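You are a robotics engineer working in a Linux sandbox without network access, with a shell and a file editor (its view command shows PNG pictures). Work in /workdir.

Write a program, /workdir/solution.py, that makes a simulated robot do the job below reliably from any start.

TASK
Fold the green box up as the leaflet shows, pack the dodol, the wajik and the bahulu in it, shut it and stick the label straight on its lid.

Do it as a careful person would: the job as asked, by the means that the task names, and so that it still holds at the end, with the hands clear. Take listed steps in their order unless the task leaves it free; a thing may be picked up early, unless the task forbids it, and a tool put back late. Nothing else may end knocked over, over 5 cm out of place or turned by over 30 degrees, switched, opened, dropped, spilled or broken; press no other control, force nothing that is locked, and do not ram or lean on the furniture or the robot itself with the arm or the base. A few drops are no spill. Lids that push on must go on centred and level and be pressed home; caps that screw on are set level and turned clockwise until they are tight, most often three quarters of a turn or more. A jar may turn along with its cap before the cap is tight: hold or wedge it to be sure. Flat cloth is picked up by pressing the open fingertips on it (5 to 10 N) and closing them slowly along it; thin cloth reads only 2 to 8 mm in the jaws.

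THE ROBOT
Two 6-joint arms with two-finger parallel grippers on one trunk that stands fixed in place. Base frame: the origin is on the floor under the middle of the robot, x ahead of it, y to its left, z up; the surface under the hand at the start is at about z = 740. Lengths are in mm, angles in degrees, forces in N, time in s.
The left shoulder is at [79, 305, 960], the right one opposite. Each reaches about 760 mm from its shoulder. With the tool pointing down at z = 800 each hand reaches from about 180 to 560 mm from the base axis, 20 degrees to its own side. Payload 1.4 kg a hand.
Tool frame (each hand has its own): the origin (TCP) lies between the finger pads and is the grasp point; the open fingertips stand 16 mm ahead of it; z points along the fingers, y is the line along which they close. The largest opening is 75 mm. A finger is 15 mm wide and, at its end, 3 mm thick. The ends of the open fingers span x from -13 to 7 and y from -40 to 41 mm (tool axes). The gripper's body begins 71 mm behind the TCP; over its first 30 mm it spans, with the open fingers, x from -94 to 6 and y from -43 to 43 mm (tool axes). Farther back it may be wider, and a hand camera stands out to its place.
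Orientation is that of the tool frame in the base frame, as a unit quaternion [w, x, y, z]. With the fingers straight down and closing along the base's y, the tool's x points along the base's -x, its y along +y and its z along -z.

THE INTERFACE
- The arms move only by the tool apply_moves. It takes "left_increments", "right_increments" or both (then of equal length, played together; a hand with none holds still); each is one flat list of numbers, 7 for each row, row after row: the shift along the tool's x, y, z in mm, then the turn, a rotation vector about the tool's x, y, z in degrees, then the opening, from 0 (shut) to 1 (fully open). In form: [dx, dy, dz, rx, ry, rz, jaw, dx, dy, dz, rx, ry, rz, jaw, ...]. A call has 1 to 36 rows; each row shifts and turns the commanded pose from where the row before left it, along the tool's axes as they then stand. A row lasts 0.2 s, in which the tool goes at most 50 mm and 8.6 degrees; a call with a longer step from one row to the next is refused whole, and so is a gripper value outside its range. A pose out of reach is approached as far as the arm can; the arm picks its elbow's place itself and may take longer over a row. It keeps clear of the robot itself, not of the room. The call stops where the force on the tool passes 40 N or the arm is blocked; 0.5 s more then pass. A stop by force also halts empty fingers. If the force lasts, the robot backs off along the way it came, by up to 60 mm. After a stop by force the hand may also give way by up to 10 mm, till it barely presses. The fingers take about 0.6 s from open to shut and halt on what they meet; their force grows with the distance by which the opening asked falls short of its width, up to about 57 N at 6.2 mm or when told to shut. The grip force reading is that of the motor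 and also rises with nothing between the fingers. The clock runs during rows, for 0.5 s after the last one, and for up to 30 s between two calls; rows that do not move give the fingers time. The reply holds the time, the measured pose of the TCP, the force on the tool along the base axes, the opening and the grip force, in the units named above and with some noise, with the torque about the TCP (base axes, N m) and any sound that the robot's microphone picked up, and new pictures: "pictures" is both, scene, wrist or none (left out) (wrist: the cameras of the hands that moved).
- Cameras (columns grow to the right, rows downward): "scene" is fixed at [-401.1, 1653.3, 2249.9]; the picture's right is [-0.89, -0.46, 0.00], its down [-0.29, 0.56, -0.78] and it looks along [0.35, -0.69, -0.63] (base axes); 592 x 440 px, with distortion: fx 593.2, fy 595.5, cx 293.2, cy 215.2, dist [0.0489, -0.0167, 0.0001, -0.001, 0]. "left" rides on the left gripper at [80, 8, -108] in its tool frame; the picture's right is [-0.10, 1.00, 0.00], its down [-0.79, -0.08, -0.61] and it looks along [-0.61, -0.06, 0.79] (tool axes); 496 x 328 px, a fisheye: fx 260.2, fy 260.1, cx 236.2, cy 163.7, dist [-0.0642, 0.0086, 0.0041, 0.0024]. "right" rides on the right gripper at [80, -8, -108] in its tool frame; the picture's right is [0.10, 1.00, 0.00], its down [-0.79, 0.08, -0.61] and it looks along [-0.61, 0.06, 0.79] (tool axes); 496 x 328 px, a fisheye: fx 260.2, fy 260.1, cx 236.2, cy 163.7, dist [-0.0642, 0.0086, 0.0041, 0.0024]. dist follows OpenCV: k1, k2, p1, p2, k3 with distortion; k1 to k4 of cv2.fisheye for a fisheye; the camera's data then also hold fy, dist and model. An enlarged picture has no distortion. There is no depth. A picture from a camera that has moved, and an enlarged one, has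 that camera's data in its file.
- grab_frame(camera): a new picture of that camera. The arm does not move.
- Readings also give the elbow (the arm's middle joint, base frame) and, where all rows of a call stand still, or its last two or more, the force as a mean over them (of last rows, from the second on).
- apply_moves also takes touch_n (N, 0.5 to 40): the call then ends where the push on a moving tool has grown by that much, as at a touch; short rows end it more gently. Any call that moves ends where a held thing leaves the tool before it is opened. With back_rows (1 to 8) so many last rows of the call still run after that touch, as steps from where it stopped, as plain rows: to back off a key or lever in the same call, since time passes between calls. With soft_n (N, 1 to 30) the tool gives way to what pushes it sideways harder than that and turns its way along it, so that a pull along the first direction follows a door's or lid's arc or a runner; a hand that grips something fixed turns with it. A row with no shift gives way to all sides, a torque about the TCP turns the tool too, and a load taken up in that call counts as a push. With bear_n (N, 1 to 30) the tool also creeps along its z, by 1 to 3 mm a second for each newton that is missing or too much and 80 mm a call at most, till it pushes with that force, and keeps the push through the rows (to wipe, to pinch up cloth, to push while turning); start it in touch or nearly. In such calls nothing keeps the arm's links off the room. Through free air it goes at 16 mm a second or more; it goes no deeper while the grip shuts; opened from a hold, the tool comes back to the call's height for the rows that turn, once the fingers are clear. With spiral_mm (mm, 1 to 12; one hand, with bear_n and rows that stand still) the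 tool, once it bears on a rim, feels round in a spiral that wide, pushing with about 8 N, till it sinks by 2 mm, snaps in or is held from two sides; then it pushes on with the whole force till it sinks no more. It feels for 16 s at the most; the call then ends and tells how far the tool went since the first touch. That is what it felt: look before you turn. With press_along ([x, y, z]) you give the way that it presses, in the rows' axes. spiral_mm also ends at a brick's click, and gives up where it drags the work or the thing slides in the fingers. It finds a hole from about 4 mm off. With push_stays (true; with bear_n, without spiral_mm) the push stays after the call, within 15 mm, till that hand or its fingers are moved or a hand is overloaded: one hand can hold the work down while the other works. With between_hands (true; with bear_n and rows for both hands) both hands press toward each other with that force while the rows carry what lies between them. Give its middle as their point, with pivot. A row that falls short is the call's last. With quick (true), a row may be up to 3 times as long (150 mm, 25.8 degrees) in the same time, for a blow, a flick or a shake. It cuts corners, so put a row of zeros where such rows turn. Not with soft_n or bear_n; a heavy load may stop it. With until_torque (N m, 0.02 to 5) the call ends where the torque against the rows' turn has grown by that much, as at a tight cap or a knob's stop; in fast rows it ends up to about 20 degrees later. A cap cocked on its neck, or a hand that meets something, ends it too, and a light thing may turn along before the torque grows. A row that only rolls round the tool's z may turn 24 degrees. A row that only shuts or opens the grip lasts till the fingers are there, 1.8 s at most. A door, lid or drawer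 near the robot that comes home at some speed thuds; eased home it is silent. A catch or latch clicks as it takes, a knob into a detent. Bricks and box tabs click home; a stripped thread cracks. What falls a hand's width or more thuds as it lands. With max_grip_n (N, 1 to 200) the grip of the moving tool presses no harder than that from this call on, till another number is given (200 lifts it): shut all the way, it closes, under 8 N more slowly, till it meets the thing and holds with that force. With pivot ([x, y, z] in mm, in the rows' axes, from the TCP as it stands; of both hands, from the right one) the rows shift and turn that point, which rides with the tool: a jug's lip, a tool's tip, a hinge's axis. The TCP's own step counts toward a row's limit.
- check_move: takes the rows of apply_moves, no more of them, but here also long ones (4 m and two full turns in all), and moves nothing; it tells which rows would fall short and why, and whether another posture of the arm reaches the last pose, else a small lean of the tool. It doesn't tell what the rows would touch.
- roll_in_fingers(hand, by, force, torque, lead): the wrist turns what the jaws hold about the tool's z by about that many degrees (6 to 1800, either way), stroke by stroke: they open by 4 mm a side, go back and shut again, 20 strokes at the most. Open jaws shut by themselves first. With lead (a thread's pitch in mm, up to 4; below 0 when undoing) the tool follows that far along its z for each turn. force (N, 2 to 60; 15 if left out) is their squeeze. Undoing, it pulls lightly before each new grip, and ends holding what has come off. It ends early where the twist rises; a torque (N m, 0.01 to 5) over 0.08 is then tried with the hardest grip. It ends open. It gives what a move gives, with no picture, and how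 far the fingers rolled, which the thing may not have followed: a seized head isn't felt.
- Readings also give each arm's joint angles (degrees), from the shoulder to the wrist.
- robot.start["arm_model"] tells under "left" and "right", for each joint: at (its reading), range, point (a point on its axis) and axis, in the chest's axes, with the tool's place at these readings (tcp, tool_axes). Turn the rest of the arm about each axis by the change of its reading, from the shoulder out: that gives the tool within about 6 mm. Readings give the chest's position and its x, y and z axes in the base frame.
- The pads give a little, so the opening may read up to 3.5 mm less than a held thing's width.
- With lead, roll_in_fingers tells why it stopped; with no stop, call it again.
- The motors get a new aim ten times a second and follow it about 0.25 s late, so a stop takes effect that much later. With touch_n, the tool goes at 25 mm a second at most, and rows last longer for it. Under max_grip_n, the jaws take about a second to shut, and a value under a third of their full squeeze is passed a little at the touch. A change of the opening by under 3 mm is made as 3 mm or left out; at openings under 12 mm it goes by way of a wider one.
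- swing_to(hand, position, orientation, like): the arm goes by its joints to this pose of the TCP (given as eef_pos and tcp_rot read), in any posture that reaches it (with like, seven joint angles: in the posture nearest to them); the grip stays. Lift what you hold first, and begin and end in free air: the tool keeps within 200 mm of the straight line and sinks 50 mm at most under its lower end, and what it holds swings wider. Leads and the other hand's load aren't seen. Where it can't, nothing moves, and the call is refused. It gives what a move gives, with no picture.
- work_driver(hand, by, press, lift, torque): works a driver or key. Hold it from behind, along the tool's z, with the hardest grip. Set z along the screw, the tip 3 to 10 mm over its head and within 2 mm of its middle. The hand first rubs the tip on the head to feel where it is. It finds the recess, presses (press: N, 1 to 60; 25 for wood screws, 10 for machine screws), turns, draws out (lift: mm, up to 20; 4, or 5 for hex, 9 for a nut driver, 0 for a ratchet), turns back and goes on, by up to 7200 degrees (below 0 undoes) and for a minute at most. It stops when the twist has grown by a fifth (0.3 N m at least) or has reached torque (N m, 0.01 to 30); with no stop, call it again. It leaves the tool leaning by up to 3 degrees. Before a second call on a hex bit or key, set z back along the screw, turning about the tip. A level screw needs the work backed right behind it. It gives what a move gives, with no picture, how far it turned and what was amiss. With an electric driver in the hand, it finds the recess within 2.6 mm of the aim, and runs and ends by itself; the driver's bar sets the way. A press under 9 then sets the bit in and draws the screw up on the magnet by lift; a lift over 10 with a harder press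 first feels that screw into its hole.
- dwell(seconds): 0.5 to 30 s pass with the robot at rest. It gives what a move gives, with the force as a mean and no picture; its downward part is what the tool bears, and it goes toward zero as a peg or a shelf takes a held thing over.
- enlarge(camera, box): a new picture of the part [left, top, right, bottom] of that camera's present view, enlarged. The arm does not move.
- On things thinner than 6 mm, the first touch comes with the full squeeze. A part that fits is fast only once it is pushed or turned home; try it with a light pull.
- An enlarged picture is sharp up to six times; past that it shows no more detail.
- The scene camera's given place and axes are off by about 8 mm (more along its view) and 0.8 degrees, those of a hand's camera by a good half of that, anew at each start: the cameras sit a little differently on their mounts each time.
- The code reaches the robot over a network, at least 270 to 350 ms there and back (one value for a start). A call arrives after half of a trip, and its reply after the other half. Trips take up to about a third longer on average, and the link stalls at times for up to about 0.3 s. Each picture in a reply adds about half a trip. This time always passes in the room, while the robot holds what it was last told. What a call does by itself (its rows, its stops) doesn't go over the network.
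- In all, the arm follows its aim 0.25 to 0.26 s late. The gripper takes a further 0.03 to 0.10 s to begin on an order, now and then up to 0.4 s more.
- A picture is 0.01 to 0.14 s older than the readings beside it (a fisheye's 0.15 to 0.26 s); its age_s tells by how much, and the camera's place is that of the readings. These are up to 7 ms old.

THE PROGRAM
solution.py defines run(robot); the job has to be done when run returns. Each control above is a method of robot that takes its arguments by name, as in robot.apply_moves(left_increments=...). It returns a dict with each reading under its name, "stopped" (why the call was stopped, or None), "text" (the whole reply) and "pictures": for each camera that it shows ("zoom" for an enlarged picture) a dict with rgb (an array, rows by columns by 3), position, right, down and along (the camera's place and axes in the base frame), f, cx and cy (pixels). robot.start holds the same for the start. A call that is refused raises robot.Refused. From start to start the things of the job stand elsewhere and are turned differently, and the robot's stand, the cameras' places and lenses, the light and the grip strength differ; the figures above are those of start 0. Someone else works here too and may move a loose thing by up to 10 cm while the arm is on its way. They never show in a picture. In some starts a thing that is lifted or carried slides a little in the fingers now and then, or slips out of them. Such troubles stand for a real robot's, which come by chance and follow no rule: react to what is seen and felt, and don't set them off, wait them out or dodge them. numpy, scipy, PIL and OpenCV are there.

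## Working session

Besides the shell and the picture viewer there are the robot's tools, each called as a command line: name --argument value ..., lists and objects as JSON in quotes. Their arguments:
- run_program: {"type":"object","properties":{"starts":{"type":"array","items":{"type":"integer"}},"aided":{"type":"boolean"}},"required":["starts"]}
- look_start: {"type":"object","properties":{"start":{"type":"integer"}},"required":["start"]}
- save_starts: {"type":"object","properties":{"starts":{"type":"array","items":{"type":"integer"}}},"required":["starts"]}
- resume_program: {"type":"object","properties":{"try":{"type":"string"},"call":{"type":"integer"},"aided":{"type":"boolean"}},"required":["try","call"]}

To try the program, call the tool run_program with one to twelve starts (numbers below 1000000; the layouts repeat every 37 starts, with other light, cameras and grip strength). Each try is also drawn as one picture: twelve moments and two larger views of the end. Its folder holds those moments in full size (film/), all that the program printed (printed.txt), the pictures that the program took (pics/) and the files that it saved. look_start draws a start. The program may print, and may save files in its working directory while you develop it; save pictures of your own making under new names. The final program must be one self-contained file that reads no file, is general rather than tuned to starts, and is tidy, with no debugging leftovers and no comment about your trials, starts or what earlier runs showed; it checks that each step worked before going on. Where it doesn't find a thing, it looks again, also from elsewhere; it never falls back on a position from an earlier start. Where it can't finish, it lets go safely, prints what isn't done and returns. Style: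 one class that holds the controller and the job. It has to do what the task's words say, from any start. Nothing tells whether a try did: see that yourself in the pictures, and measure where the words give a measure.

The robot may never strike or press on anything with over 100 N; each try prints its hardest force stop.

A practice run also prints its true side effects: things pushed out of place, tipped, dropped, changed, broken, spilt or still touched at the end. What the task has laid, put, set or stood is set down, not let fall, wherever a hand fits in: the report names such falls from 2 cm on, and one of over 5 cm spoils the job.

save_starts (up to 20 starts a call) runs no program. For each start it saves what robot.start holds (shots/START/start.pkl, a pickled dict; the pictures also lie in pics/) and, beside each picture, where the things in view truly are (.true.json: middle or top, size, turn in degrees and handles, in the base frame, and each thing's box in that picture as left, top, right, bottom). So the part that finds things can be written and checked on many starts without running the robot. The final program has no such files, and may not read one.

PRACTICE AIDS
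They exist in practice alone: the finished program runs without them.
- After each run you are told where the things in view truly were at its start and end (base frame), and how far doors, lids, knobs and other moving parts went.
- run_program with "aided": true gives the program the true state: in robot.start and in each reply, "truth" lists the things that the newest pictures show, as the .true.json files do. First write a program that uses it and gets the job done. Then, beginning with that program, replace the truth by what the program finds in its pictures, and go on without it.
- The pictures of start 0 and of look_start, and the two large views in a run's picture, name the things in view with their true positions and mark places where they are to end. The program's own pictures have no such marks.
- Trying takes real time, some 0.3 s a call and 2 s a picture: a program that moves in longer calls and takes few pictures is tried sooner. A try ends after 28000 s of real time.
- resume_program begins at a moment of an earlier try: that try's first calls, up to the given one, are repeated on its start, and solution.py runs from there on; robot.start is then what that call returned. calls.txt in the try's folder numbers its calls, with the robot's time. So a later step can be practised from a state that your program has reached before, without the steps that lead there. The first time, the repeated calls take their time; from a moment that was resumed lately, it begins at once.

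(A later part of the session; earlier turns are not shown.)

```bash
cd /workdir && cat sim/sim.py sim/go.py sim/film.py; cat ex/x3.py; cat dry.py | head -60
```

```text
"""My own rough stand-in for the robot, for catching logic errors. Units inside MuJoCo: m."""
import glob, json, pickle, os, sys, time
import mujoco as mj
exec(''.join(open(f).read() for f in sorted(glob.glob('/workdir/src/[0-2]*.py'))))
from scipy.spatial import ConvexHull
def S(v): return ' '.join('%.6g' % x for x in np.ravel(v))
def PQ(M): q = Rotation.from_matrix(M[:3, :3]).as_quat(); return f'pos="{S(M[:3, 3] / 1e3)}" quat="{S(q[[3, 0, 1, 2]])}"'
def cube(lo, hi): return np.array([(x, y, z) for x in (lo[0], hi[0]) for y in (lo[1], hi[1]) for z in (lo[2], hi[2])], float)
def prism(o, z0, z1): return np.array([(*p, z) for p in o for z in (z0, z1)], float)
TN = lambda n: 'green box ' + {'front': 'front wall', 'back': 'back wall', 'tuck': 'tuck flap'}.get(n, n.replace('inner', 'inner wall').replace('outer', 'outer wall').replace('top', 'wall top').replace('wing', 'lid wing'))
exec(open('/workdir/sim/par.py').read())
class Refused(Exception): pass
class Robot:
    Refused = Refused
    def __init__(s, start):
        n = start % 37; s.rng = R = np.random.default_rng(start)
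        s.st0 = st = pickle.load(open(f'/workdir/shots/{n}/start.pkl', 'rb')); s.P = P = Packer(SimpleNamespace(start=st))
        T = {t['name']: t for f in glob.glob(f'/workdir/shots/{n}/pics/*.true.json') for t in json.load(open(f))['things']}
        s.meshes, s.polys, s.warned = [], [], {}
        def geom(body, name, V, rgb, mu=.5, mass=None, ct=(1, 1), extra=''):
            V = np.array(V, float); H = ConvexHull(V); k = len(s.meshes); s.meshes.append(f'<mesh name="m{k}" vertex="{S(V[H.vertices] / 1e3)}"/>')
            if rgb is not None:
                for eq in np.unique(H.equations.round(4), axis=0):
                    F = V[abs(V @ eq[:3] + eq[3]) < .06]; c = F.mean(0); u = unit(F[0] - c); F = F[np.argsort(np.arctan2((F - c) @ np.cross(eq[:3], u), (F - c) @ u))]
                    s.polys.append((body, F, eq[:3], np.array(rgb, float)))
            lo, hi = V.min(0), V.max(0); isbox = abs(H.volume - np.prod(hi - lo)) < 1e-3 * H.volume
            shape = f'type="box" pos="{S((lo + hi) / 2e3)}" size="{S((hi - lo) / 2e3)}"' if isbox else f'type="mesh" mesh="m{k}"'
            return f'<geom name="{name}#{k}" {shape} friction="{mu} .005 .0001" mass="{mass if mass is not None else H.volume * 1e-9 * CARD_DENSITY}" contype="{ct[0]}" conaffinity="{ct[1]}" {extra}/>'
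        X_ = '<geom name="table#" type="plane" pos="0 0 .74" size="2 2 .1" friction=".55 .005 .0001" contype="1" conaffinity="7"/>'
        s.polys.append(('world', cube((120, -900, 740), (1000, 900, 740))[[0, 2, 6, 4]], Z, np.array((165, 165, 170.))))
        X_ += geom('world', 'plate', cube(PLATE[0], PLATE[1]), (45, 45, 50), ct=(1, 7))
        lab = T.get('label', dict(centre=[400, -380, 815], yaw=-90)); s.label0 = L = planar(*lab['centre'][:2], lab['yaw'], 815)
        s.feeder = F = L @ shift(FEEDER_OFF)
        for V, rgb in FEEDER: X_ += geom('world', 'feeder', carry(F, V), rgb, ct=(1, 7))
        s.leaflet = LF = planar(*LEAFLETS.get(n, (720, 0, 0)))
        for V, rgb in LEAFLET: X_ += geom('world', 'leaflet', carry(LF, V), rgb, ct=(1, 7))
        s.err, act, eq = {}, '', ''
        for h in HANDS:
            a = P.arms[h]; s.err[h] = e = R.normal(0, 1, 24) * np.r_[[2.2] * 6, .5, .5, .5, 10, 10, 3, .3, .3, .3, 3, 2.5, 5, [0] * 6] + ARM_MEAN
            X_ += f'<body {PQ(P.base(a, e))}>'
            for i in range(6):
                X_ += f'<body name="{h}{i}" gravcomp="1"><inertial pos="{S(a.points[min(i + 1, 5)] / 1e3)}" mass="{(.3, .6, .6, .3, .2, .5)[i]}" diaginertia=".002 .002 .002"/><joint name="{h}{i}" pos="{S(a.points[i] / 1e3)}" axis="{S(a.axes[i])}" damping="{(6, 6, 5, .7, .7, .6)[i]}" armature="{(.03, .03, .03, .005, .005, .005)[i]}" frictionloss="{DEAD_BAND[i] / SOFTNESS[i] * R.uniform(.8, 1.25)}" solimpfriction=".99 .999 .001"/>'
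                act += f'<position name="{h}{i}" joint="{h}{i}" kp="{np.degrees(1 / (SOFTNESS[i] * R.uniform(.96, 1.04) + GIVE[i]))}"/>'
            X_ += f'<body name="{h}" {PQ(a.tool)} gravcomp="1">'; D = (38, 38, 42); c = (2, 1 + 4)
            X_ += geom(h, h + ' palm', cube((-94, -43, -108), (6, 43, -86)), D, mass=.1, ct=c) + geom(h, h + ' motor', prism([(-44 + 28.5 * cos(k), 28.5 * sin(k)) for k in range(0, 360, 45)], -211, -108), D, mass=.1, ct=c)
            X_ += geom(h, h + ' camera', cube((74, 8 * SIDE[h] - 11, -147), (97, 8 * SIDE[h] + 11, -125)), None, mass=.02, ct=c) + geom(h, h + ' stalk', cube((-20, -4, -146), (80, 4, -138)), None, mass=.02, ct=c)
            for sg in (1, -1):
                b = f'{h}f{sg}'; m = np.array((1, sg, 1))
                X_ += f'<body name="{b}" gravcomp="1"><joint name="{b}" type="slide" axis="0 {sg} 0" range="-.001 .0375" damping="60" armature=".5"/>'
                lv = lambda z, x, t: [(u, v, z) for u in (x, 6.3) for v in (.3, t)]
                X_ += geom(b, h + ' finger', np.array(lv(0, -7, 2.7) + lv(-28, -28, 7)) * m, D, MU_FINGER, .02, c, 'priority="1" solimp=".99 .999 .0005"') + geom(b, h + ' finger', np.array(lv(-28, -28, 7) + lv(-74, -62, 24.5)) * m, D, MU_FINGER, .02, c, 'priority="1" solimp=".99 .999 .0005"')
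                X_ += geom(b, h + ' pad', np.array([(u, v, z) for z, x in ((-.5, -6.5), (-PAD, -6.5 - .7 * PAD)) for u in (x, 6) for v in (0, 1)]) * m, None, MU_PAD, .005, c, 'priority="2" condim="4" solimp=".99 .999 .0005"') + '</body>'
            X_ += '</body>' * 8; eq += f'<joint joint1="{h}f1" joint2="{h}f-1" solref=".004 1" solimp=".99 .999 .001"/>'
            act += f'<position name="{h}jaw" joint="{h}f1" kp="36000" forcerange="-80 80"/>'
        G = (38, 98, 62)
        def panel(name):
            p = P.panels[name]; o = p.outline; x = f'<body name="{name}">' if p.parent else f'<body name="floor" {PQ(planar(*T["green box"]["centre"][:2], T["green box"]["yaw"]))}><freejoint/>'
            if p.parent:
                x += f'<joint name="{name}" pos="{S(p.hinge / 1e3)}" axis="{S(p.axis)}" range="{LIMITS[0]} {LIMITS[1]}" damping=".002" armature="2e-5" stiffness=".1" solreflimit=".004 1"/>'
            if name == 'front': parts = [cube((-97, -117.3, 0), (-11, -54.1, 3)), cube((11, -117.3, 0), (97, -54.1, 3)), cube((-11, -107, 0), (11, -54.1, 3))]
            elif name == 'floor': parts = [cube((-98.3, -54.1, 0), (98.3, 54.1, 3))]
            elif 'inner' in name: parts = [prism(np.clip(o, -INNER_END, INNER_END), 0, 3)]
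            else: parts = [prism(o, 0, 3)]
            x += ''.join(geom(name, name, V, G, MU_CARD, ct=(4, 7)) for V in parts)
            if name == 'floor':
                for sx in (1, -1):
                    for sy in (1, -1): s.polys.append((name, np.c_[np.array(SLOT[:4]) * (sx, sy), [3.05] * 4], Z, np.array((110, 112, 115.))))
            if 'inner' in name:
                for sy in (1, -1): s.polys += [(name, np.array([(x_ * p.way[0], y * sy, z) for x_, y in ((INNER_END, 18.5), (232, 18.5), (232, 38.5), (INNER_END, 38.5))]), Z * np.sign(z - 1), np.array(G, float)) for z in (0, 3)]
            return x + ''.join(panel(k) for k, v in P.panels.items() if v.parent == name) + '</body>'
        X_ += panel('floor')
        for i, (k, rgb, m) in enumerate((('dodol', (70, 42, 28), .08), ('wajik', (205, 165, 60), .07), ('bahulu', (150, 35, 45), .02))):
            t = T.get(k, dict(centre=[300 + 110 * i, 480], yaw=40 * i))
            X_ += f'<body name="{k}" {PQ(planar(*t["centre"][:2], t["yaw"], 749.1))}><freejoint/>' + geom(k, k, cube((-23, -42.5, -9), (23, 42.5, 9)), rgb, .6, m, (4, 7)) + '</body>'
            s.polys.append((k, cube((-17, -19, 9.1), (17, 19, 9.1))[[0, 2, 6, 4]], Z, np.array((215, 212, 200.))))
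        X_ += f'<body name="label" {PQ(L)}><freejoint/><inertial pos="0 0 0" mass=".002" diaginertia="1e-5 1e-5 1e-5"/>' + geom('label', 'label', cube((-30, -40, 0.1), (30, 40, .7)), (225, 220, 205), .8, .002, (4, 3)) + '</body>'
        eq += '<weld name="feed" body1="label" solref=".02 1"/><weld name="stick" body1="lid" body2="label" active="false"/>'
        for h in HANDS: eq += f'<connect name="{h} tab" body1="{h} inner" body2="floor" anchor="0 0 0" active="false" solref=".005 1"/>'
        s.m = m = mj.MjModel.from_xml_string(f'<mujoco><compiler angle="degree" autolimits="true"/><option timestep=".002" integrator="implicitfast" cone="elliptic" impratio="{IMPRATIO}" noslip_iterations="4"><flag multiccd="enable"/></option><default><geom solref=".005 1" solimp=".95 .99 .001"/></default><asset>{"".join(s.meshes)}</asset><worldbody>{X_}</worldbody><equality>{eq}</equality><actuator>{act}</actuator></mujoco>')
        s.d = d = mj.MjData(m); s.ja = {h: np.array([m.joint(f'{h}{i}').qposadr[0] for i in range(6)]) for h in HANDS}
        s.cn = list(P.panels)[1:]; s.cj = np.array([m.joint(k).id for k in s.cn]); s.ca = m.jnt_qposadr[s.cj]
        s.clen = np.array([P.panels[k].length for k in s.cn]) * R.uniform(.8, 1.25); s.rest = np.zeros(len(s.cn)); s.peak = np.zeros(len(s.cn))
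        s.cmd, s.aim, s.jaw, s.grip, s.jawnow, s.hist, s.sounds, s.frames = {}, {}, dict.fromkeys(HANDS, 1.), dict.fromkeys(HANDS, 57.), dict.fromkeys(HANDS, 1.), [], [], []
        for h in HANDS:
            s.cmd[h] = P.read_pose(h) @ shift(0, 0, -TIP); s.aim[h] = q = P.joints(h); d.qpos[s.ja[h]] = np.radians(q - P.arms[h].at + s.offset(h, q))
            for sg in (1, -1): d.joint(f'{h}f{sg}').qpos = .0375
        s.rays = {}; s.gname = [m.geom(i).name.split('#')[0] for i in range(m.ngeom)]; s.pinch = {}; s.cpu = time.process_time(); s.calls = 0; s.hooks = []
        s.idle(.5); s.start = dict(s.reply(HANDS), arm_model=st['arm_model']); s.start['pictures']['scene'] = st['pictures']['scene']
    def __getstate__(s): return {k: v for k, v in s.__dict__.items() if k not in ('P', 'rays', 'frames')}
    def __setstate__(s, v): s.__dict__.update(v); s.P = Packer(SimpleNamespace(start=s.st0)); s.rays = {}; s.frames = []; s.cpu = time.process_time()
    def offset(s, h, q): return s.err[h][:6] + s.err[h][18:] * s.P.torques(s.P.arms[h], q)
    def q(s, h): q = np.degrees(s.d.qpos[s.ja[h]]) + s.P.arms[h].at; i = s.m.actuator(h + '0').id; return q - s.offset(h, q - s.err[h][:6]) + GIVE * s.d.actuator_force[i:i + 6]
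    def B(s, name): b = s.d.body(name); return pose(b.xmat.reshape(3, 3), b.xpos * 1e3)
    def warn(s, k, v=0):
        if v >= s.warned.get(k, -1) * 1.5 + .5 or k not in s.warned: s.warned[k] = v; print(f'   SIM t={s.d.time:.1f} call {s.calls}: {k} {v:.1f}', file=s.log if hasattr(s, 'log') else sys.stdout)
    def force(s, h):
        F = np.zeros(3); f = np.zeros(6)
        for i, c in enumerate(s.d.contact):
            a, b = (s.gname[g] for g in c.geom); pa, pb = (x.split()[0] == h and x.split()[-1] in ('finger', 'pad', 'palm', 'motor', 'camera', 'stalk') for x in (a, b))
            if pa == pb: continue
            mj.mj_contactForce(s.m, s.d, i, f); F += c.frame.reshape(3, 3).T @ f[:3] * (1 if pb else -1); own, oth = (b, a) if pb else (a, b)
            if f[0] > .2 and (own.split()[-1] not in ('finger', 'pad') or oth in ('plate', 'feeder', 'leaflet')): s.warn(f'{own} touches {oth}', f[0])
        return F
    def felt(s, h):
        i = s.m.actuator(h + '0').id; M, pts, ax = s.P.chain(s.P.arms[h], s.q(h)); J = np.c_[np.cross(ax, M[:3, 3] - pts) / 1e3, ax]
        return -np.linalg.solve(J, s.d.actuator_force[i:i + 6] - s.m.dof_damping[s.ja[h]] * s.d.qvel[s.ja[h]])[:3]
    def tick(s):
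        m, d = s.m, s.d; s.hist = (s.hist + [dict(s.aim)])[-9:]
        for h in HANDS:
            q = s.hist[0][h]; i = m.actuator(h + '0').id; d.ctrl[i:i + 6] = np.radians(q - s.P.arms[h].at + s.offset(h, q))
            s.jawnow[h] += np.clip(s.jaw[h] - s.jawnow[h], -1, 1).clip(*np.array((-1, 1)) * .02 / (.6 if s.grip[h] > 50 else 1)); w = d.joint(h + 'f1').qpos[0]
            d.ctrl[i + 6] = max(s.jawnow[h] * .0375 - (.0032 if s.jawnow[h] < .005 else 0), w - 2 * s.grip[h] / 36000 - .0001); s.jawnow[h] = max(s.jawnow[h], w / .0375 - .1) if w > .0035 else s.jawnow[h]
        crease(s, np.degrees(d.qpos[s.ca]), .02); extras(s)
        mj.mj_step(m, d, 10)
    def idle(s, t):
        for _ in range(int(t / .02 + .5)): s.tick()
    def lag(s): t = time.process_time() - s.cpu; s.calls += 1; s.idle(.16 + min(t, 2)); [f(s) for f in s.hooks]
    def apply_moves(s, left_increments=None, right_increments=None, max_grip_n=None, pictures=None, touch_n=None, quick=False):
        rows = {h: np.reshape(r, (-1, 7)) for h, r in zip(HANDS, (left_increments, right_increments)) if r is not None}; s.lag(); stopped = None; more = {}
        for h, r in rows.items():
            if len(r) > 36 or norm(r[:, :3]).max() > 50 * (1 + 2 * quick) or norm(r[:, 3:6]).max() > 8.6 * (1 + 2 * quick) or r[:, 6].min() < 0 or r[:, 6].max() > 1: raise Refused('bad rows')
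            if max_grip_n: s.grip[h] = min(max_grip_n, 57)
        F0 = {h: s.felt(h) for h in rows}
        for i in range(len(r)):
            a0, a1 = dict(s.aim), {}
            for h, r in rows.items():
                s.cmd[h] = s.cmd[h] @ motion(r[i, [3, 4, 5, 0, 1, 2]]); a1[h], spare = s.P.solve(s.P.arms[h], s.cmd[h] @ shift(0, 0, TIP)); s.jaw[h] = r[i, 6]
                if spare < -3: s.warn(h + ' out of reach', -spare)
            for h in rows:
                c = s.P.balls(h, a1[h], s.jaw[h] * 75); o = OTHER[h]; c2 = s.P.balls(o, a1.get(o, s.aim[o]), s.jaw[o] * 75); rad = r2 = s.P.radii
                g = (box_distance(c, *PLATE) - rad).min(), (norm(c[:, None] - c2) - rad[:, None] - r2).min()
                if g[0] < 16: s.warn(h + ' near plate', 16 - g[0])
                if g[1] < 22: s.warn('arms near', 22 - g[1])
            n = 10 if not touch_n else max(10, int(max(norm(r[i, :3]) for r in rows.values()) * 2))
            for k in range(n):
                for h in rows: s.aim[h] = a0[h] + (a1[h] - a0[h]) * (k + 1) / n
                s.tick()
            T = {h: s.force(h) for h in rows}; F = {h: s.felt(h) for h in rows}
            for h in rows:
                if norm(F[h]) > 33: s.warn(f'{h} row {i} felt {F[h].round()} true {T[h].round()}') if norm(F[h] - T[h]) > 12 or norm(F[h]) > 40 else 0
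            if any(norm(F[h]) > 40 or (touch_n and norm(F[h] - F0[h]) > touch_n) for h in rows):
                stopped = 'force'
                for h in rows: s.aim[h] = s.q(h); s.cmd[h] = s.P.chain(s.P.arms[h], s.aim[h])[0] @ shift(0, 0, -TIP)
                break
        s.idle(.66); return s.reply(list(rows) if pictures in ('wrist', 'both') else (), stopped)
    def dwell(s, seconds): s.lag(); s.idle(seconds); return s.reply(())
    def grab_frame(s, camera): s.lag(); r = s.reply([camera]); s.idle(.3); s.cpu = time.process_time(); return r
    def reply(s, cams, stopped=None):
        r = {'stopped': stopped, 't': round(s.d.time, 1), 'chest position': [0, 0, 960.], 'pictures': {}, 'text': ''}
        for h in HANDS:
            M = s.P.chain(s.P.arms[h], s.q(h))[0]; q = Rotation.from_matrix(M[:3, :3]).as_quat(); w = s.d.joint(h + 'f1').qpos[0] * 2e3
            r.update({h + '_eef_pos': carry(M, (0, 0, -TIP)).round(1).tolist(), h + '_tcp_rot': q[[3, 0, 1, 2]].round(3).tolist(), h + '_wrist_force': (s.felt(h) + s.rng.normal(0, .3, 3)).round(1).tolist(), h + '_grip_width': round(max(w, 0), 1), h + '_gripper_force': abs(s.d.actuator(h + 'jaw').force[0]) / 2})
            if h in cams:
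                c = dict(s.st0['pictures'][h]); E = M @ s.P.arms[h].mount; c.update(position=E[:3, 3], right=E[:3, 0], down=E[:3, 1], along=E[:3, 2])
                c['rgb'] = s.render(s.B(h) @ s.P.arms[h].mount @ motion(s.err[h][12:18]), c, h); r['pictures'][h] = c
        if s.sounds: r['sound'] = ', '.join(s.sounds); s.sounds = []
        r['truth'] = [dict(name=TN(k), now=v) for k, v in zip(s.cn, np.degrees(s.d.qpos[s.ca]))]
        for k in ('floor', 'dodol', 'wajik', 'bahulu', 'label'):
            M = s.B(k); r['truth'].append(dict(name='green box' if k == 'floor' else k, centre=(M[:3, 3] + Z * 1.5 * (k == 'floor')).tolist(), yaw=heading(M), tilt=round(np.degrees(np.arccos(min(1, M[2, 2]))))))
        if getattr(s, 'film', False): s.frames.append((s.calls, s.d.qpos.copy()))
        s.cpu = time.process_time(); return r
    def render(s, E, cam, key, size=(496, 328), over=2):
        w, h = size[0] * over, size[1] * over
        if key not in s.rays:
            uv = (np.stack(np.meshgrid(np.arange(w), np.arange(h)), -1) + .5) / over - .5; p = (uv - (cam['cx'], cam['cy'])) / (cam['f'], cam.get('fy', cam['f'])); r = norm(p) + 1e-9
            if cam.get('model') == 'fisheye':
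                t = np.linspace(0, 1.6, 400); k = cam['dist']; t = np.interp(r, t * (1 + t**2 * (k[0] + t**2 * (k[1] + t**2 * (k[2] + t**2 * k[3])))), t)
            else: t = np.arctan(r)
            s.rays[key] = np.dstack([p * (np.sin(t) / r)[..., None], np.cos(t)]).astype(np.float32)
        rays = s.rays[key]; img = np.full((h, w, 3), 90, np.uint8); zb = np.full((h, w), 1e9, np.float32); Ei = inv(E); Ms = {}
        for body, F, n, rgb in s.polys:
            if body not in Ms: Ms[body] = s.B(body)
            M = Ei @ Ms[body]; V = F @ M[:3, :3].T + M[:3, 3]; nc = M[:3, :3] @ n; dd = nc @ V[0]
            if dd >= 0 or V[:, 2].max() < 5: continue
            V2 = np.roll(V, -1, 0); x0, y0, x1, y1 = 0, 0, w, h
            if V[:, 2].min() > 5:
                px = (project(cam, V + (V2 - V) * np.linspace(0, 1, 7)[:, None, None]).reshape(-1, 2) + .5) * over
                (x0, y0), (x1, y1) = np.clip(px.min(0) - 4, 0, (w, h)).astype(int), np.clip(px.max(0) + 5, 0, (w, h)).astype(int)
                if x1 <= x0 or y1 <= y0: continue
            N = np.cross(V, V2); N *= np.sign(N @ V.mean(0))[:, None]; D = rays[y0:y1, x0:x1] @ np.c_[nc, N.T].astype(np.float32)
            t = np.float32(dd) / np.minimum(D[..., 0], -1e-6); ok = t < zb[y0:y1, x0:x1]
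            for k in range(1, D.shape[2]): ok &= D[..., k] >= 0
            nw = Ms[body][:3, :3] @ n; zb[y0:y1, x0:x1][ok] = t[ok]; img[y0:y1, x0:x1][ok] = np.clip(rgb * (.62 + .3 * max(0, nw @ unit((.3, .2, .9))) + .12 * abs(nw @ unit((-.6, .7, .2)))), 0, 255)
        img = cv2.resize(img, size, interpolation=cv2.INTER_AREA).astype(np.float32)
        return np.clip(cv2.GaussianBlur(img, (0, 0), .6) + s.rng.normal(0, 2, img.shape), 0, 255).astype(np.uint8)
    def snap(s, frm=(-120, 420, 330), size=(420, 320), f=480):
        c = s.B('floor')[:3, 3] + (0, 0, 60); al = unit(-np.array(frm, float)); rt = unit(np.cross(al, Z))
        return s.render(pose(np.c_[rt, np.cross(al, rt), al], c + frm), dict(f=f, cx=size[0] / 2, cy=size[1] / 2), ('s', size, f), size, 1)
"""go.py start [checkpoint [state place [steps]]]: runs solution.py on my stand-in, in sim/out/run_startN (TAG=x: run_startN_x)"""
import sys, os, time
os.environ['OPENBLAS_NUM_THREADS'] = '1'; sys.path.insert(0, '/workdir/sim'); import sim, pickle, traceback
from sim import *
n = int(sys.argv[1]); src = open('/workdir/solution.py').read(); base = f'/workdir/sim/out/run_start{n}'
d = base + ('_' + os.environ['TAG'] if 'TAG' in os.environ else ''); os.makedirs(d, exist_ok=True); os.chdir(d); open('prog.py', 'w').write(src); sys.path.insert(0, d)
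t = time.time(); import prog
pre = dict(inner=33, top=20); pre2 = dict(pre, wing=88, tuck=86); pre3 = dict(pre2, front=84); pre4 = dict(pre3, back=84, lid=-60); pre5 = dict(pre4, front=84); pre6 = dict(pre5, front_ear=80, back_ear=80)
pre7 = dict(pre6, outer=90, top=90, inner=90, front=88, back=88, front_ear=90, back_ear=90)
if len(sys.argv) > 2:
    k = int(sys.argv[2]); f = f'ck{k}.pkl'; state, r, calls = pickle.load(open(f if k and os.path.exists(f) else base + '/' + f, 'rb')); p = prog.Dev(r); p.__dict__.update({a: b for a, b in state.items() if a not in ('robot', 'panels', 'edges', 'hand', 'fingers', 'radii', 'rim')}); p.robot.n = calls
    if len(sys.argv) > 3:
        for name, v in eval(sys.argv[3]).items():
            name = name.replace('_', ' ')
            for m in [name] if name in p.angles else ['left ' + name, 'right ' + name]: p.angles[m] = v; i = r.cn.index(m); r.d.qpos[r.ca[i]] = np.radians(v); r.rest[i] = v; p.unsure[m] = 3.
        for h in HANDS: p.park(h)
        P = planar(*eval(sys.argv[4]), 740.05); a = r.m.jnt_qposadr[r.m.body('floor').jntadr[0]]; r.d.qpos[a:a + 3] = P[:3, 3] / 1e3; r.d.qpos[a + 3:a + 7] = Rotation.from_matrix(P[:3, :3]).as_quat()[[3, 0, 1, 2]]
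        r.d.qvel[:] = 0; mj.mj_forward(r.m, r.d); r.idle(1); p.box_places.append(np.array(eval(sys.argv[4]), float)); p.touched = True; p.adjust(); p.wait(.5); p.inspect('left', {})
        if len(sys.argv) > 5: prog.STEPS = int(sys.argv[5])
else: r = sim.Robot(n)
r.film = True; r.log = prog.OUT
try: prog.experiment(p, k or .1) if len(sys.argv) > 2 else prog.run(r)
except Exception: prog.say(traceback.format_exc())
finally: pickle.dump(r.frames, open('frames.pkl', 'wb')); print(n, 'robot', round(r.d.time), 's; real', round(time.time() - t), 's; calls', r.calls)
"""film.py start calls [fx,fy,fz] [f]"""
import sys, pickle; sys.path.insert(0, '/workdir/sim'); from sim import *
n = int(sys.argv[1].split("_")[0]); r = Robot(n); F = dict(pickle.load(open(f"/workdir/sim/out/run_start{sys.argv[1]}/frames.pkl", "rb"))); ims = []
frm = eval(sys.argv[3]) if len(sys.argv) > 3 else (330, 330, 300)
for c in eval(sys.argv[2]):
    r.d.qpos[:] = F[c]; mj.mj_forward(r.m, r.d); im = r.snap(frm, f=float(sys.argv[4]) if len(sys.argv) > 4 else 480).copy(); cv2.putText(im, str(c), (4, 16), 0, .55, (255, 255, 0), 1); ims.append(im)
while len(ims) % 3: ims.append(ims[0] * 0)
cv2.imwrite('/workdir/v/f.png', np.vstack([np.hstack(ims[i:i + 3]) for i in range(0, len(ims), 3)])[..., ::-1])
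def experiment(p):
    R = np.random.default_rng(START); out = []; h = 'left' if START == 9 else 'right'; a = p.arms[h]
    p.travel(OTHER[h], pose(aimed(-Z, (-1, 0, 0)), (300, -560 * SIDE[h], 960))); p.travel(h, pose(aimed(-Z, (-1, 0, 0)), (400, 250 * SIDE[h], 1000)))
    t0 = time.time()
    while time.time() - t0 < 240:
        az = R.uniform(-100, 40) * SIDE[h]; d = np.array([cos(az), sin(az), 0]); w = R.uniform(0, 360)
        turn = spin(np.array([cos(w), sin(w), 0]), R.uniform(0, 60)) @ spin(Z, R.uniform(-180, 180)) @ spin(Y, 180)
        G = pose(turn, a.points[0] * (1, 1, 0) + Z * R.uniform(745, 1020) + d * np.linspace(400, 60, 35)[:, None])
        q, spare = p.solve(a, G); ok = np.minimum(q - a.range[:, 0], a.range[:, 1] - q).min(-1) > 1
        if not (ok[0] and spare[0] > 0): continue
        n = int(np.cumprod(ok).sum())
        if n < 12 or q[n - 1, 2] < 125: continue
        P = np.concatenate([a.told[None], G[:n]]) @ shift(0, 0, -TIP); jaw = R.choice([0., 1.])
        rows = [[*s[3:], *s[:3], 1.] for s in six(inv(P[:-1]) @ P[1:])]
        try: r = p.robot.check_move(**{h + '_increments': np.ravel(rows).tolist()})
        except p.robot.Refused as e: r = dict(text=str(e))
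        out.append((h, G[:n], {k: v for k, v in r.items() if isinstance(v, str)}))
    pickle.dump(out, open('probe.pkl', 'wb')); say(len(out))
import glob, pickle, sys, time, os, json
os.environ['OPENBLAS_NUM_THREADS']='1'
exec(''.join(open(f).read() for f in sorted(glob.glob('/workdir/src/[0-8]*.py'))))
np.set_printoptions(precision=0, suppress=True, linewidth=200)
class Dry(Packer):
    def begin(s, job): s.job=job; raise Snag('dry')
    def recover(s, e): pass
    def inspect(s, h, after, disturbed=()):
        s.angles.update(after); j=s.job
        if hasattr(j,'way'):
            s.box_places.append(np.r_[j.way[-1,:2,3],heading(j.way[-1])]+s.random.normal(0,1,3)*(4,4,2)); s.log.append('>%d,%d,%d'%tuple(s.box_places[-1]))
        else: s.log.append(j.step.title.replace('left ','l').replace('right ','r').replace('lever ','L').replace('fold ','F').replace('push ','P').replace(' ','').replace('wing','w').replace('inner','i').replace('front','f').replace('back','b').replace('ear','e').replace('tuck','t'))
def load(n):
    st=pickle.load(open(f'shots/{n}/start.pkl','rb')); p=Dry(SimpleNamespace(start=st)); p.log=[]
    T={t['name']:t for f in glob.glob(f'shots/{n}/pics/*.true.json') for t in json.load(open(f))['things']}
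    p.box_places=[np.r_[T['green box']['centre'][:2],T['green box']['yaw']]]
    for k in ('dodol','wajik','bahulu'):
        if k in T: p.obstacles[k]=(planar(*T[k]['centre'][:2],T[k]['yaw']),np.array([-23,-42.5,0]),np.array([23,42.5,18]))
    if 'label' in T:
        L=planar(*T['label']['centre'][:2],T['label']['yaw'])
        p.obstacles['feeder']=(L,np.array([-60,-18,0]),np.array([60,104,76])); p.obstacles['label']=(L,np.array([-30,-40,70]),np.array([30,40,78]))
    p.obstacles['leaflet']=(planar(max(620,carry(p.box,p.edges.points)[:,0].max()+20),0,0)@swing(np.zeros(3),Y,20.),np.array([0,-400,0]),np.array([200,400,220]))
    p.table_edge=min(200,p.box[0,3]-60); p.T=T
    return p
if __name__=='__main__':
  for n in eval(sys.argv[1]):
    p=load(n); t=time.time(); res='LONG'
    try:
        for k in range(45):
            steps=p.folding_steps()
            if not steps: res='ok'; break
            p.advance(steps)
    except Snag as e: res='STUCK '+str(sorted({s.title for r,s in steps}))
    print(n,p.box_places[0],res,'%d steps %d slides %.0fs'%(len(p.log),sum(x[0]=='>' for x in p.log),time.time()-t),' '.join(p.log) if res!='ok' or len(sys.argv)>2 else ' '.join(x for x in p.log if x[0]=='>'),flush=True)
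```

```bash
cd /workdir && cat sim/par.py && cat ed.py && cat blk.py && ls runs | tail -8 && ls sim/out
```

```text
CARD_DENSITY, MU_CARD, MU_FINGER, MU_PAD, PAD, IMPRATIO, LIMITS, INNER_END = 190, .5, .55, 1.0, 30, 10, (-150, 170), 227.5
FEEDER_OFF = (0, 42.5, -75)
FEEDER = [(cube((-59, -59, 0), (59, 61, 74.9)), (50, 52, 58))]
LEAFLETS = {}
LEAFLET = [(carry(swing(np.zeros(3), Y, 25.), cube((0, -150, 0), (4, 150, 220))), (200, 200, 195))]
def crease(s, a, dt):
    p = s.peak = np.clip(s.peak, a - 15, a + 15); s.peak += (a - p) * dt / 17 * (abs(a - .6 * p) > .4 * abs(p) + 6)
    s.m.qpos_spring[s.ca] = np.radians(.6 * s.peak) if not RATCHET else np.radians(ratchet(s, a, dt)); s.m.jnt_stiffness[s.cj] = 2.3e-3 * s.clen
RATCHET = True
def ratchet(s, a, dt):
    r = s.rest
    r = np.where(a > 15, np.maximum(r, .6 * (a - 15)), np.where(a < -15, np.minimum(r, .6 * (a + 15)), r))
    r = r + np.where(a > 0, np.maximum(.6 * a - r, 0), np.minimum(.6 * a - r, 0)) * dt / 17 * (abs(a - r) > 4)
    s.rest = r; return r
def extras(s):
    m, d = s.m, s.d
    for h in HANDS:
        e = m.equality(h + ' tab').id
        if not d.eq_active[e]:
            p = np.array([-SIDE[h] * 227.5, 0, 1.5]); w = carry(inv(s.B('floor')) @ s.B(h + ' inner'), p)
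            if abs(w[0]) > 89 and w[2] < 9 and abs(w[0]) < 100:
                m.eq_data[e, :3] = p / 1e3; m.eq_data[e, 3:6] = w / 1e3; d.eq_active[e] = 1; s.sounds.append('click')
def edit(f,*pairs):
    f='/workdir/'+(f if '/' in f else 'src/'+f); s=open(f).read()
    for a,b in pairs:
        if isinstance(a,tuple):
            i=s.index(a[0]); j=s.index(a[1],i) if a[1] else len(s); s=s[:i]+b+s[j:]
        else:
            assert a in s,(f,a); s=s.replace(a,b)
    open(f,'w').write(s)
import sys,re
# blk.py run 'title regex' 'keep regex' [max]
t=open(sys.argv[1]+'/out.txt').read(); n=0
for b in re.split(r'(?m)^(?==== )',t)[1:]:
    if not re.search(sys.argv[2],b.split('\n')[0]): continue
    n+=1
    if len(sys.argv)>4 and n>int(sys.argv[4]): break
    for l in b.split('\n'):
        if l.startswith(('steps','SNAG')) or not l.strip(): continue
        if 'look' in l and not ('NEW' in l or 'NONE' in l): continue
        if 'look' in l: l=re.sub(r' (lt|rt|li|ri)=\S+','',l); l=re.sub(r'hits.*place','',l)
        else: l=re.sub(r' (?!t=)([a-z]+)=[-0-9.]+',lambda m:m[0] if re.fullmatch(sys.argv[3],m[1]) else '',l)
        l=re.sub(r'(?<=\d)\.\d?(?=[ \]])','',l) if '|' in l or 'look' in l or '===' in l else l
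        print(' '.join(l.replace('the commanded pose is now the measured one','').replace('[ ','[').split())[:200])
022_start8
022_start9
023_start9
024_start19
024_start21
024_start22
024_start8
024_start9
run_start0
run_start1
run_start22
run_start22_a
run_start23
run_start26
run_start26_a
run_start46
run_start83
run_start9
run_start9_a
```

```bash
cd /workdir && cat >> src/60_work.py <<'EOF'

    def persist(self, lack, one_try, tries):
        """Repeats a stage until it finds that it is done."""
        for _ in range(tries):
            try:
                if one_try():
                    return
            except Snag as snag:
                self.recover(snag)
                self.inspect("left", {})
        raise Snag(lack)

    def work(self):
        try:
            self.get_bearings()
            self.persist("the box is not folded", self.fold_tray, 75)
            for name in SWEETS:
                self.persist(f"the {name} is not packed", lambda: self.pack(name), 12)
            self.persist("the lid is not shut", self.shut_lid, 10)
            self.persist("the label is not on the lid", self.stick_label, 5)
            self.persist("the lid has not stayed shut", self.shut_lid, 3)
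            print("done")
        except Snag as snag:
            print("not done:", snag)
        for h in HANDS:
            with suppress(Snag):
                self.arms[h].load = 0
                self.travel(h, shift(0, 0, 60) @ self.arms[h].goal, OPEN)
                self.park(h)
EOF
python3 - <<'EOF'
import sys; sys.path.insert(0,'/workdir')
from ed import edit
s=open('/workdir/src/40_fold.py').read()
s+='''
    def fold_tray(self):
        steps = self.folding_steps()
        if steps:
            self.advance(steps)
        return not steps
'''
open('/workdir/src/40_fold.py','w').write(s)
edit('50_pack.py',
('''        """One try at bringing a sweet into the box, or a step toward it."""
        if self.packed:''','''        """One try at bringing a sweet into the box, or a step toward it. Tells whether it was there already."""
        if name in self.packed:
            return True
        if self.packed:'''),
('''    # ---------------------------------------------------------------- labelling
''','''    def shut_lid(self):
        """One try at shutting the lid, at a place where it can then be labelled. Tells whether it was shut already."""
        if self.angles["lid"] > 86:
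            return True
        if self.angles["lid"] > 72 and not self.failures.get("press the lid home"):
            steps = [self.press_step("press the lid home", [LID - 40 * Y + x * X for x in (0, 55, -55)], 15)]
            steps[0].after = {"lid": 90}
        else:
            steps, needs = [self.shut_step(tilt) for tilt in (14, 4)], [self.lay_step(self.peels())]
            for step in steps:
                step.needs = needs
            self.failures.pop("press the lid home", 0)
        self.advance([(0, step) for step in steps])

    # ---------------------------------------------------------------- labelling
'''),
('''    def peel(self, job):''','''    def peels(self):
        step = self.peel_step()
        return sorted((job for h in HANDS for job in self.variants(step, h, self.box, 0, 8)), key=lambda job: job.cost)

    def peel(self, job):'''))
s=open('/workdir/src/50_pack.py').read()
s+='''
    def label_on_lid(self, middle=LID):
        """The label's pose in the box frame, if it is seen lying on the lid."""
        view = self.view_of("right", self.box @ shift(middle), np.r_[LABEL * 1.5, 0], (190, 260))
        if view and self.look("right", view):
            light = (view.rgb / self.arms["right"].white).min(2) > 0.55
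            light = cv2.morphologyEx(np.uint8(light), cv2.MORPH_CLOSE, np.ones((3, 3), np.uint8))
            for place, sides, _ in self.footprints(view, light, middle[2:]):
                place = inv(self.box) @ place
                if abs(sides - LABEL).max() < 12 and norm(place[:2, 3] - middle[:2]) < 45:
                    return place
        return None

    def stick_label(self, middle=LID):
        """One try at taking the label to the lid and rubbing it on. Tells whether it is there."""
        self.seek("label")
        peels = self.peels()
        lay = self.arrange(self.lay_step(peels, middle), self.box)
        if not lay:
            raise Snag("the label can't be brought to the lid")
        self.peel(next(job for job in peels if job.hand == lay.hand and job.step.flips[job.index] == lay.step.flips[lay.index]))
        self.lay(lay)
        place = self.label_on_lid(middle)
        if place is not None:
            spots = carry(place, [(x, y, middle[2]) for x, y in ((0, 0), (-19, 29), (19, 29), (19, 0), (19, -29), (-19, -29), (-19, 0))])
            self.advance([(0, self.press_step("press the label on", spots, 7))])
        return place is not None
'''
open('/workdir/src/50_pack.py','w').write(s)
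edit('ex/dev.py',(', arms=view.arms',', balls=view.balls'))
edit('sim/par.py',('2.3e-3','0.75e-3'),('dt / 17','dt / 10'))
EOF
cat > ex/x2.py <<'EOF'
import glob
def _begin(s, job):
    g = job.step.goals[job.index, 0]
    say(f"=== {job.step.title} by {job.hand} t={s.reply['t']} cost {job.cost:.0f} along {g[:3, 2] * 10} box {s.box_places[-1]}", 'to %s' % np.r_[job.way[-1, :2, 3], heading(job.way[-1])] if hasattr(job, 'way') else ''); Packer.begin(s, job)
def _play(s, job, phase, **o):
    Packer.play(s, job, phase, **o); s.state(phase, job.hand, *([job.holder.hand] if job.holding else []))
    if phase in SNAP and not SIM(s): s.robot.grab_frame(camera=OTHER[job.hand] if job.holding and phase != 'leave' and s.robot.n % 2 else job.hand)
Dev.begin, Dev.play = _begin, _play
SNAP = ()
def _recover(s, e): say('SNAG', e); Packer.recover(s, e)
Dev.recover = _recover
def print(*a): pass
def SIM(p): return 'err' in vars(p.robot.r)
def _fit_mount(p, view):
    if not SIM(p): return Packer.fit_mount(p, view)
    h = view.hand; a = p.arms[h]
    a.mean[12:18] = a.learnt[12:18] = p.robot.r.err[h][12:18] + p.random.normal(0, 1, 6) * np.repeat((.08, .5), 3); a.weight[12:18, 12:18] = np.diag(np.repeat((.1, .6), 3) ** -2.)
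Dev.fit_mount = _fit_mount
def true_pose_of(p, name, z=TABLE):
    t = p.robot.truth[name]; return vars(p).get('offset', np.eye(4)) @ planar(*t['centre'][:2], t['yaw'], z)
def report_things(p):
    for name, (far, place) in [*p.things.items(), *((k, (0, p.box @ v)) for k, v in p.packed.items())]:
        key = {'feeder': 'label feeder'}.get(name, name)
        if key in p.robot.truth:
            d = inv(true_pose_of(p, key)) @ place; say(f'   thing {name} far {far:.0f} at {place[:2, 3]} {heading(place):.0f} off {d[:2, 3]} {wrap(2 * heading(d)) / 2:.1f}')
def start_up(p):
    p.get_bearings(); t = p.robot.truth['green box']; p.offset = p.box @ inv(planar(*t['centre'][:2], t['yaw']))
    say('edge', p.table_edge, 'offset', p.offset[:2, 3], heading(p.offset), 't', p.reply['t']); report_things(p)
def checkpoint(p, k):
    if SIM(p):
        v, p.views = p.views, []; log = p.robot.r.__dict__.pop('log', None)
        pickle.dump((p.__dict__ | dict(robot=None), p.robot.r, p.robot.n), open(f'ck{k}.pkl', 'wb')); p.views = v; p.robot.r.log = log
    else: pickle.dump((p.__dict__ | dict(robot=None, views=[]), p.robot.start, p.robot.truth, p.robot.n), open(f'ck{k}_call{p.robot.n}.pkl', 'wb')); p.dump()
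def true_place(s):
    M = true_pose_of(s, 'green box'); return np.r_[M[:2, 3], heading(M)]
def _inspect(s, h, after, disturbed=()):
    ok = Packer.inspect(s, h, after, disturbed); off = wrap(s.box_places[-1] - true_place(s))
    bad = {n: (round(s.angles[n]), round(s.now(n))) for n in list(s.panels)[1:] if 'top' not in n and abs(s.flap_angle(n) - s.now(n) - (s.now(n.replace('inner', 'top')) if 'inner' in n else 0)) > 9}
    if norm(off * (1, 1, 3)) > 12: bad['place'] = off
    if bad or not ok: say('   INSPECT', ok, bad)
    if bad: s.cheat(); s.unsure = dict.fromkeys(s.unsure, 2.); s.box_places.append(true_place(s)); s.adjust(); s.touched = True; s.look(h)
    return ok
Dev.inspect = _inspect
class Over(Exception): pass
def _persist(s, lack, one_try, tries):
    def f():
        s.k = vars(s).get('k', 0) + 1; checkpoint(s, s.k); say(f'steps {s.k} {lack}')
        if s.reply['t'] > LIMIT or s.k > STEPS: raise Over
        try: return one_try()
        except (Snag, Over): raise
        except Exception: say(traceback.format_exc()); s.errors = vars(s).get('errors', 0) + 1; raise Snag('error') if s.errors < 3 else Over
    Packer.persist(s, lack, f, tries)
Dev.persist = _persist
def stages(p):
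    p.persist('fold', p.fold_tray, 75); say('TRAY DONE')
    for name in SWEETS: p.persist(name, lambda: p.pack(name), 12); report_things(p)
    p.persist('shut', p.shut_lid, 10); p.persist('label', p.stick_label, 5); say('ALL DONE')
def experiment(p, first=0):
    if not first: start_up(p); checkpoint(p, 0)
    try: stages(p)
    except (Over, Snag) as e: say('END', repr(e))
    p.state('end')
LIMIT, STEPS = 3000, 99
EOF
sed -i 's/if len(sys.argv) > 5: prog.STEPS = int(sys.argv\[5\])/if len(sys.argv) > 5: prog.STEPS = int(sys.argv[5]) + vars(p).get("k", 0)/' sim/go.py
./mk.sh x2 && time ./ck.sh 9 22; tail -12 sim/out/run_start9/out.txt;  tail -12 sim/out/run_start22/out.txt
```

```text
22 robot 91 s; real 27 s; calls 40
9 robot 94 s; real 28 s; calls 40
  look right [26] hits 204 0.94 misfit 0 place [316.4  35.7 -86.5]   0.1s
  look right [28] hits 301 0.96 misfit 1 place [316.3  35.7 -86.6]   0.1s
  look right [30] hits 245 0.94 misfit 0 place [316.2  35.7 -86.6]   0.1s
  look right [32] hits 214 0.94 misfit 1 place [316.2  35.7 -86.6]   0.1s
  look right [34] hits 271 0.97 misfit 0 place [316.1  35.7 -86.6]   0.1s
  look right [36] hits 266 0.93 misfit 1 place [316.2  35.7 -86.6]   0.1s
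  look right [38] hits 217 0.87 misfit 1 place [316.1  35.7 -86.6]   0.1s
edge 128.29900123659968 offset [ 4.9 14.9] -0.6024245784767149 t 94.2
   thing bahulu far 415 at [291.3 454. ] 133 off [-0.3  2.7] 0.2
   thing dodol far 381 at [498.5 208.1] 82 off [3.4 8.9] -0.8
   thing wajik far 280 at [456.2 357.6] 127 off [ 0.1 -2.2] 0.2
   thing label far 300 at [ 363.4 -338.5] -70 off [0.8 0.7] 0.0
  look right [26] hits 343 0.94 misfit 0 place [296.8 -68.9 -90.1]   0.1s
  look right [28] hits 192 0.96 misfit 1 place [296.7 -69.  -90.1]   0.1s
  look right [30] hits 214 0.95 misfit 1 place [296.4 -69.1 -90.1]   0.1s
  look right [32] hits 284 0.95 misfit 1 place [296.4 -69.  -90.1]   0.1s
  look right [34] hits 306 0.96 misfit 1 place [296.5 -69.  -90.1]   0.1s
  look right [36] hits 336 0.84 misfit 0 place [296.4 -69.  -90.1]   0.1s
  look right [38] hits 192 0.93 misfit 0 place [296.4 -69.  -90.1]   0.1s
edge 116.21361206630809 offset [-6.5 -5.1] -2.062244738233285 t 90.7
   thing wajik far 383 at [463.8 218.9] 152 off [-2.3 -2. ] -0.3
   thing bahulu far 322 at [290.1 253.7] 166 off [-0.5 -1.9] 0.0
   thing dodol far 350 at [562.9 108.2] 167 off [-2.2  0.3] 0.1
   thing label far 300 at [ 562.6 -349.1] -130 off [-1.8  1. ] -0.0
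real	0m28.710s
user	0m55.522s
sys	0m0.508s
```

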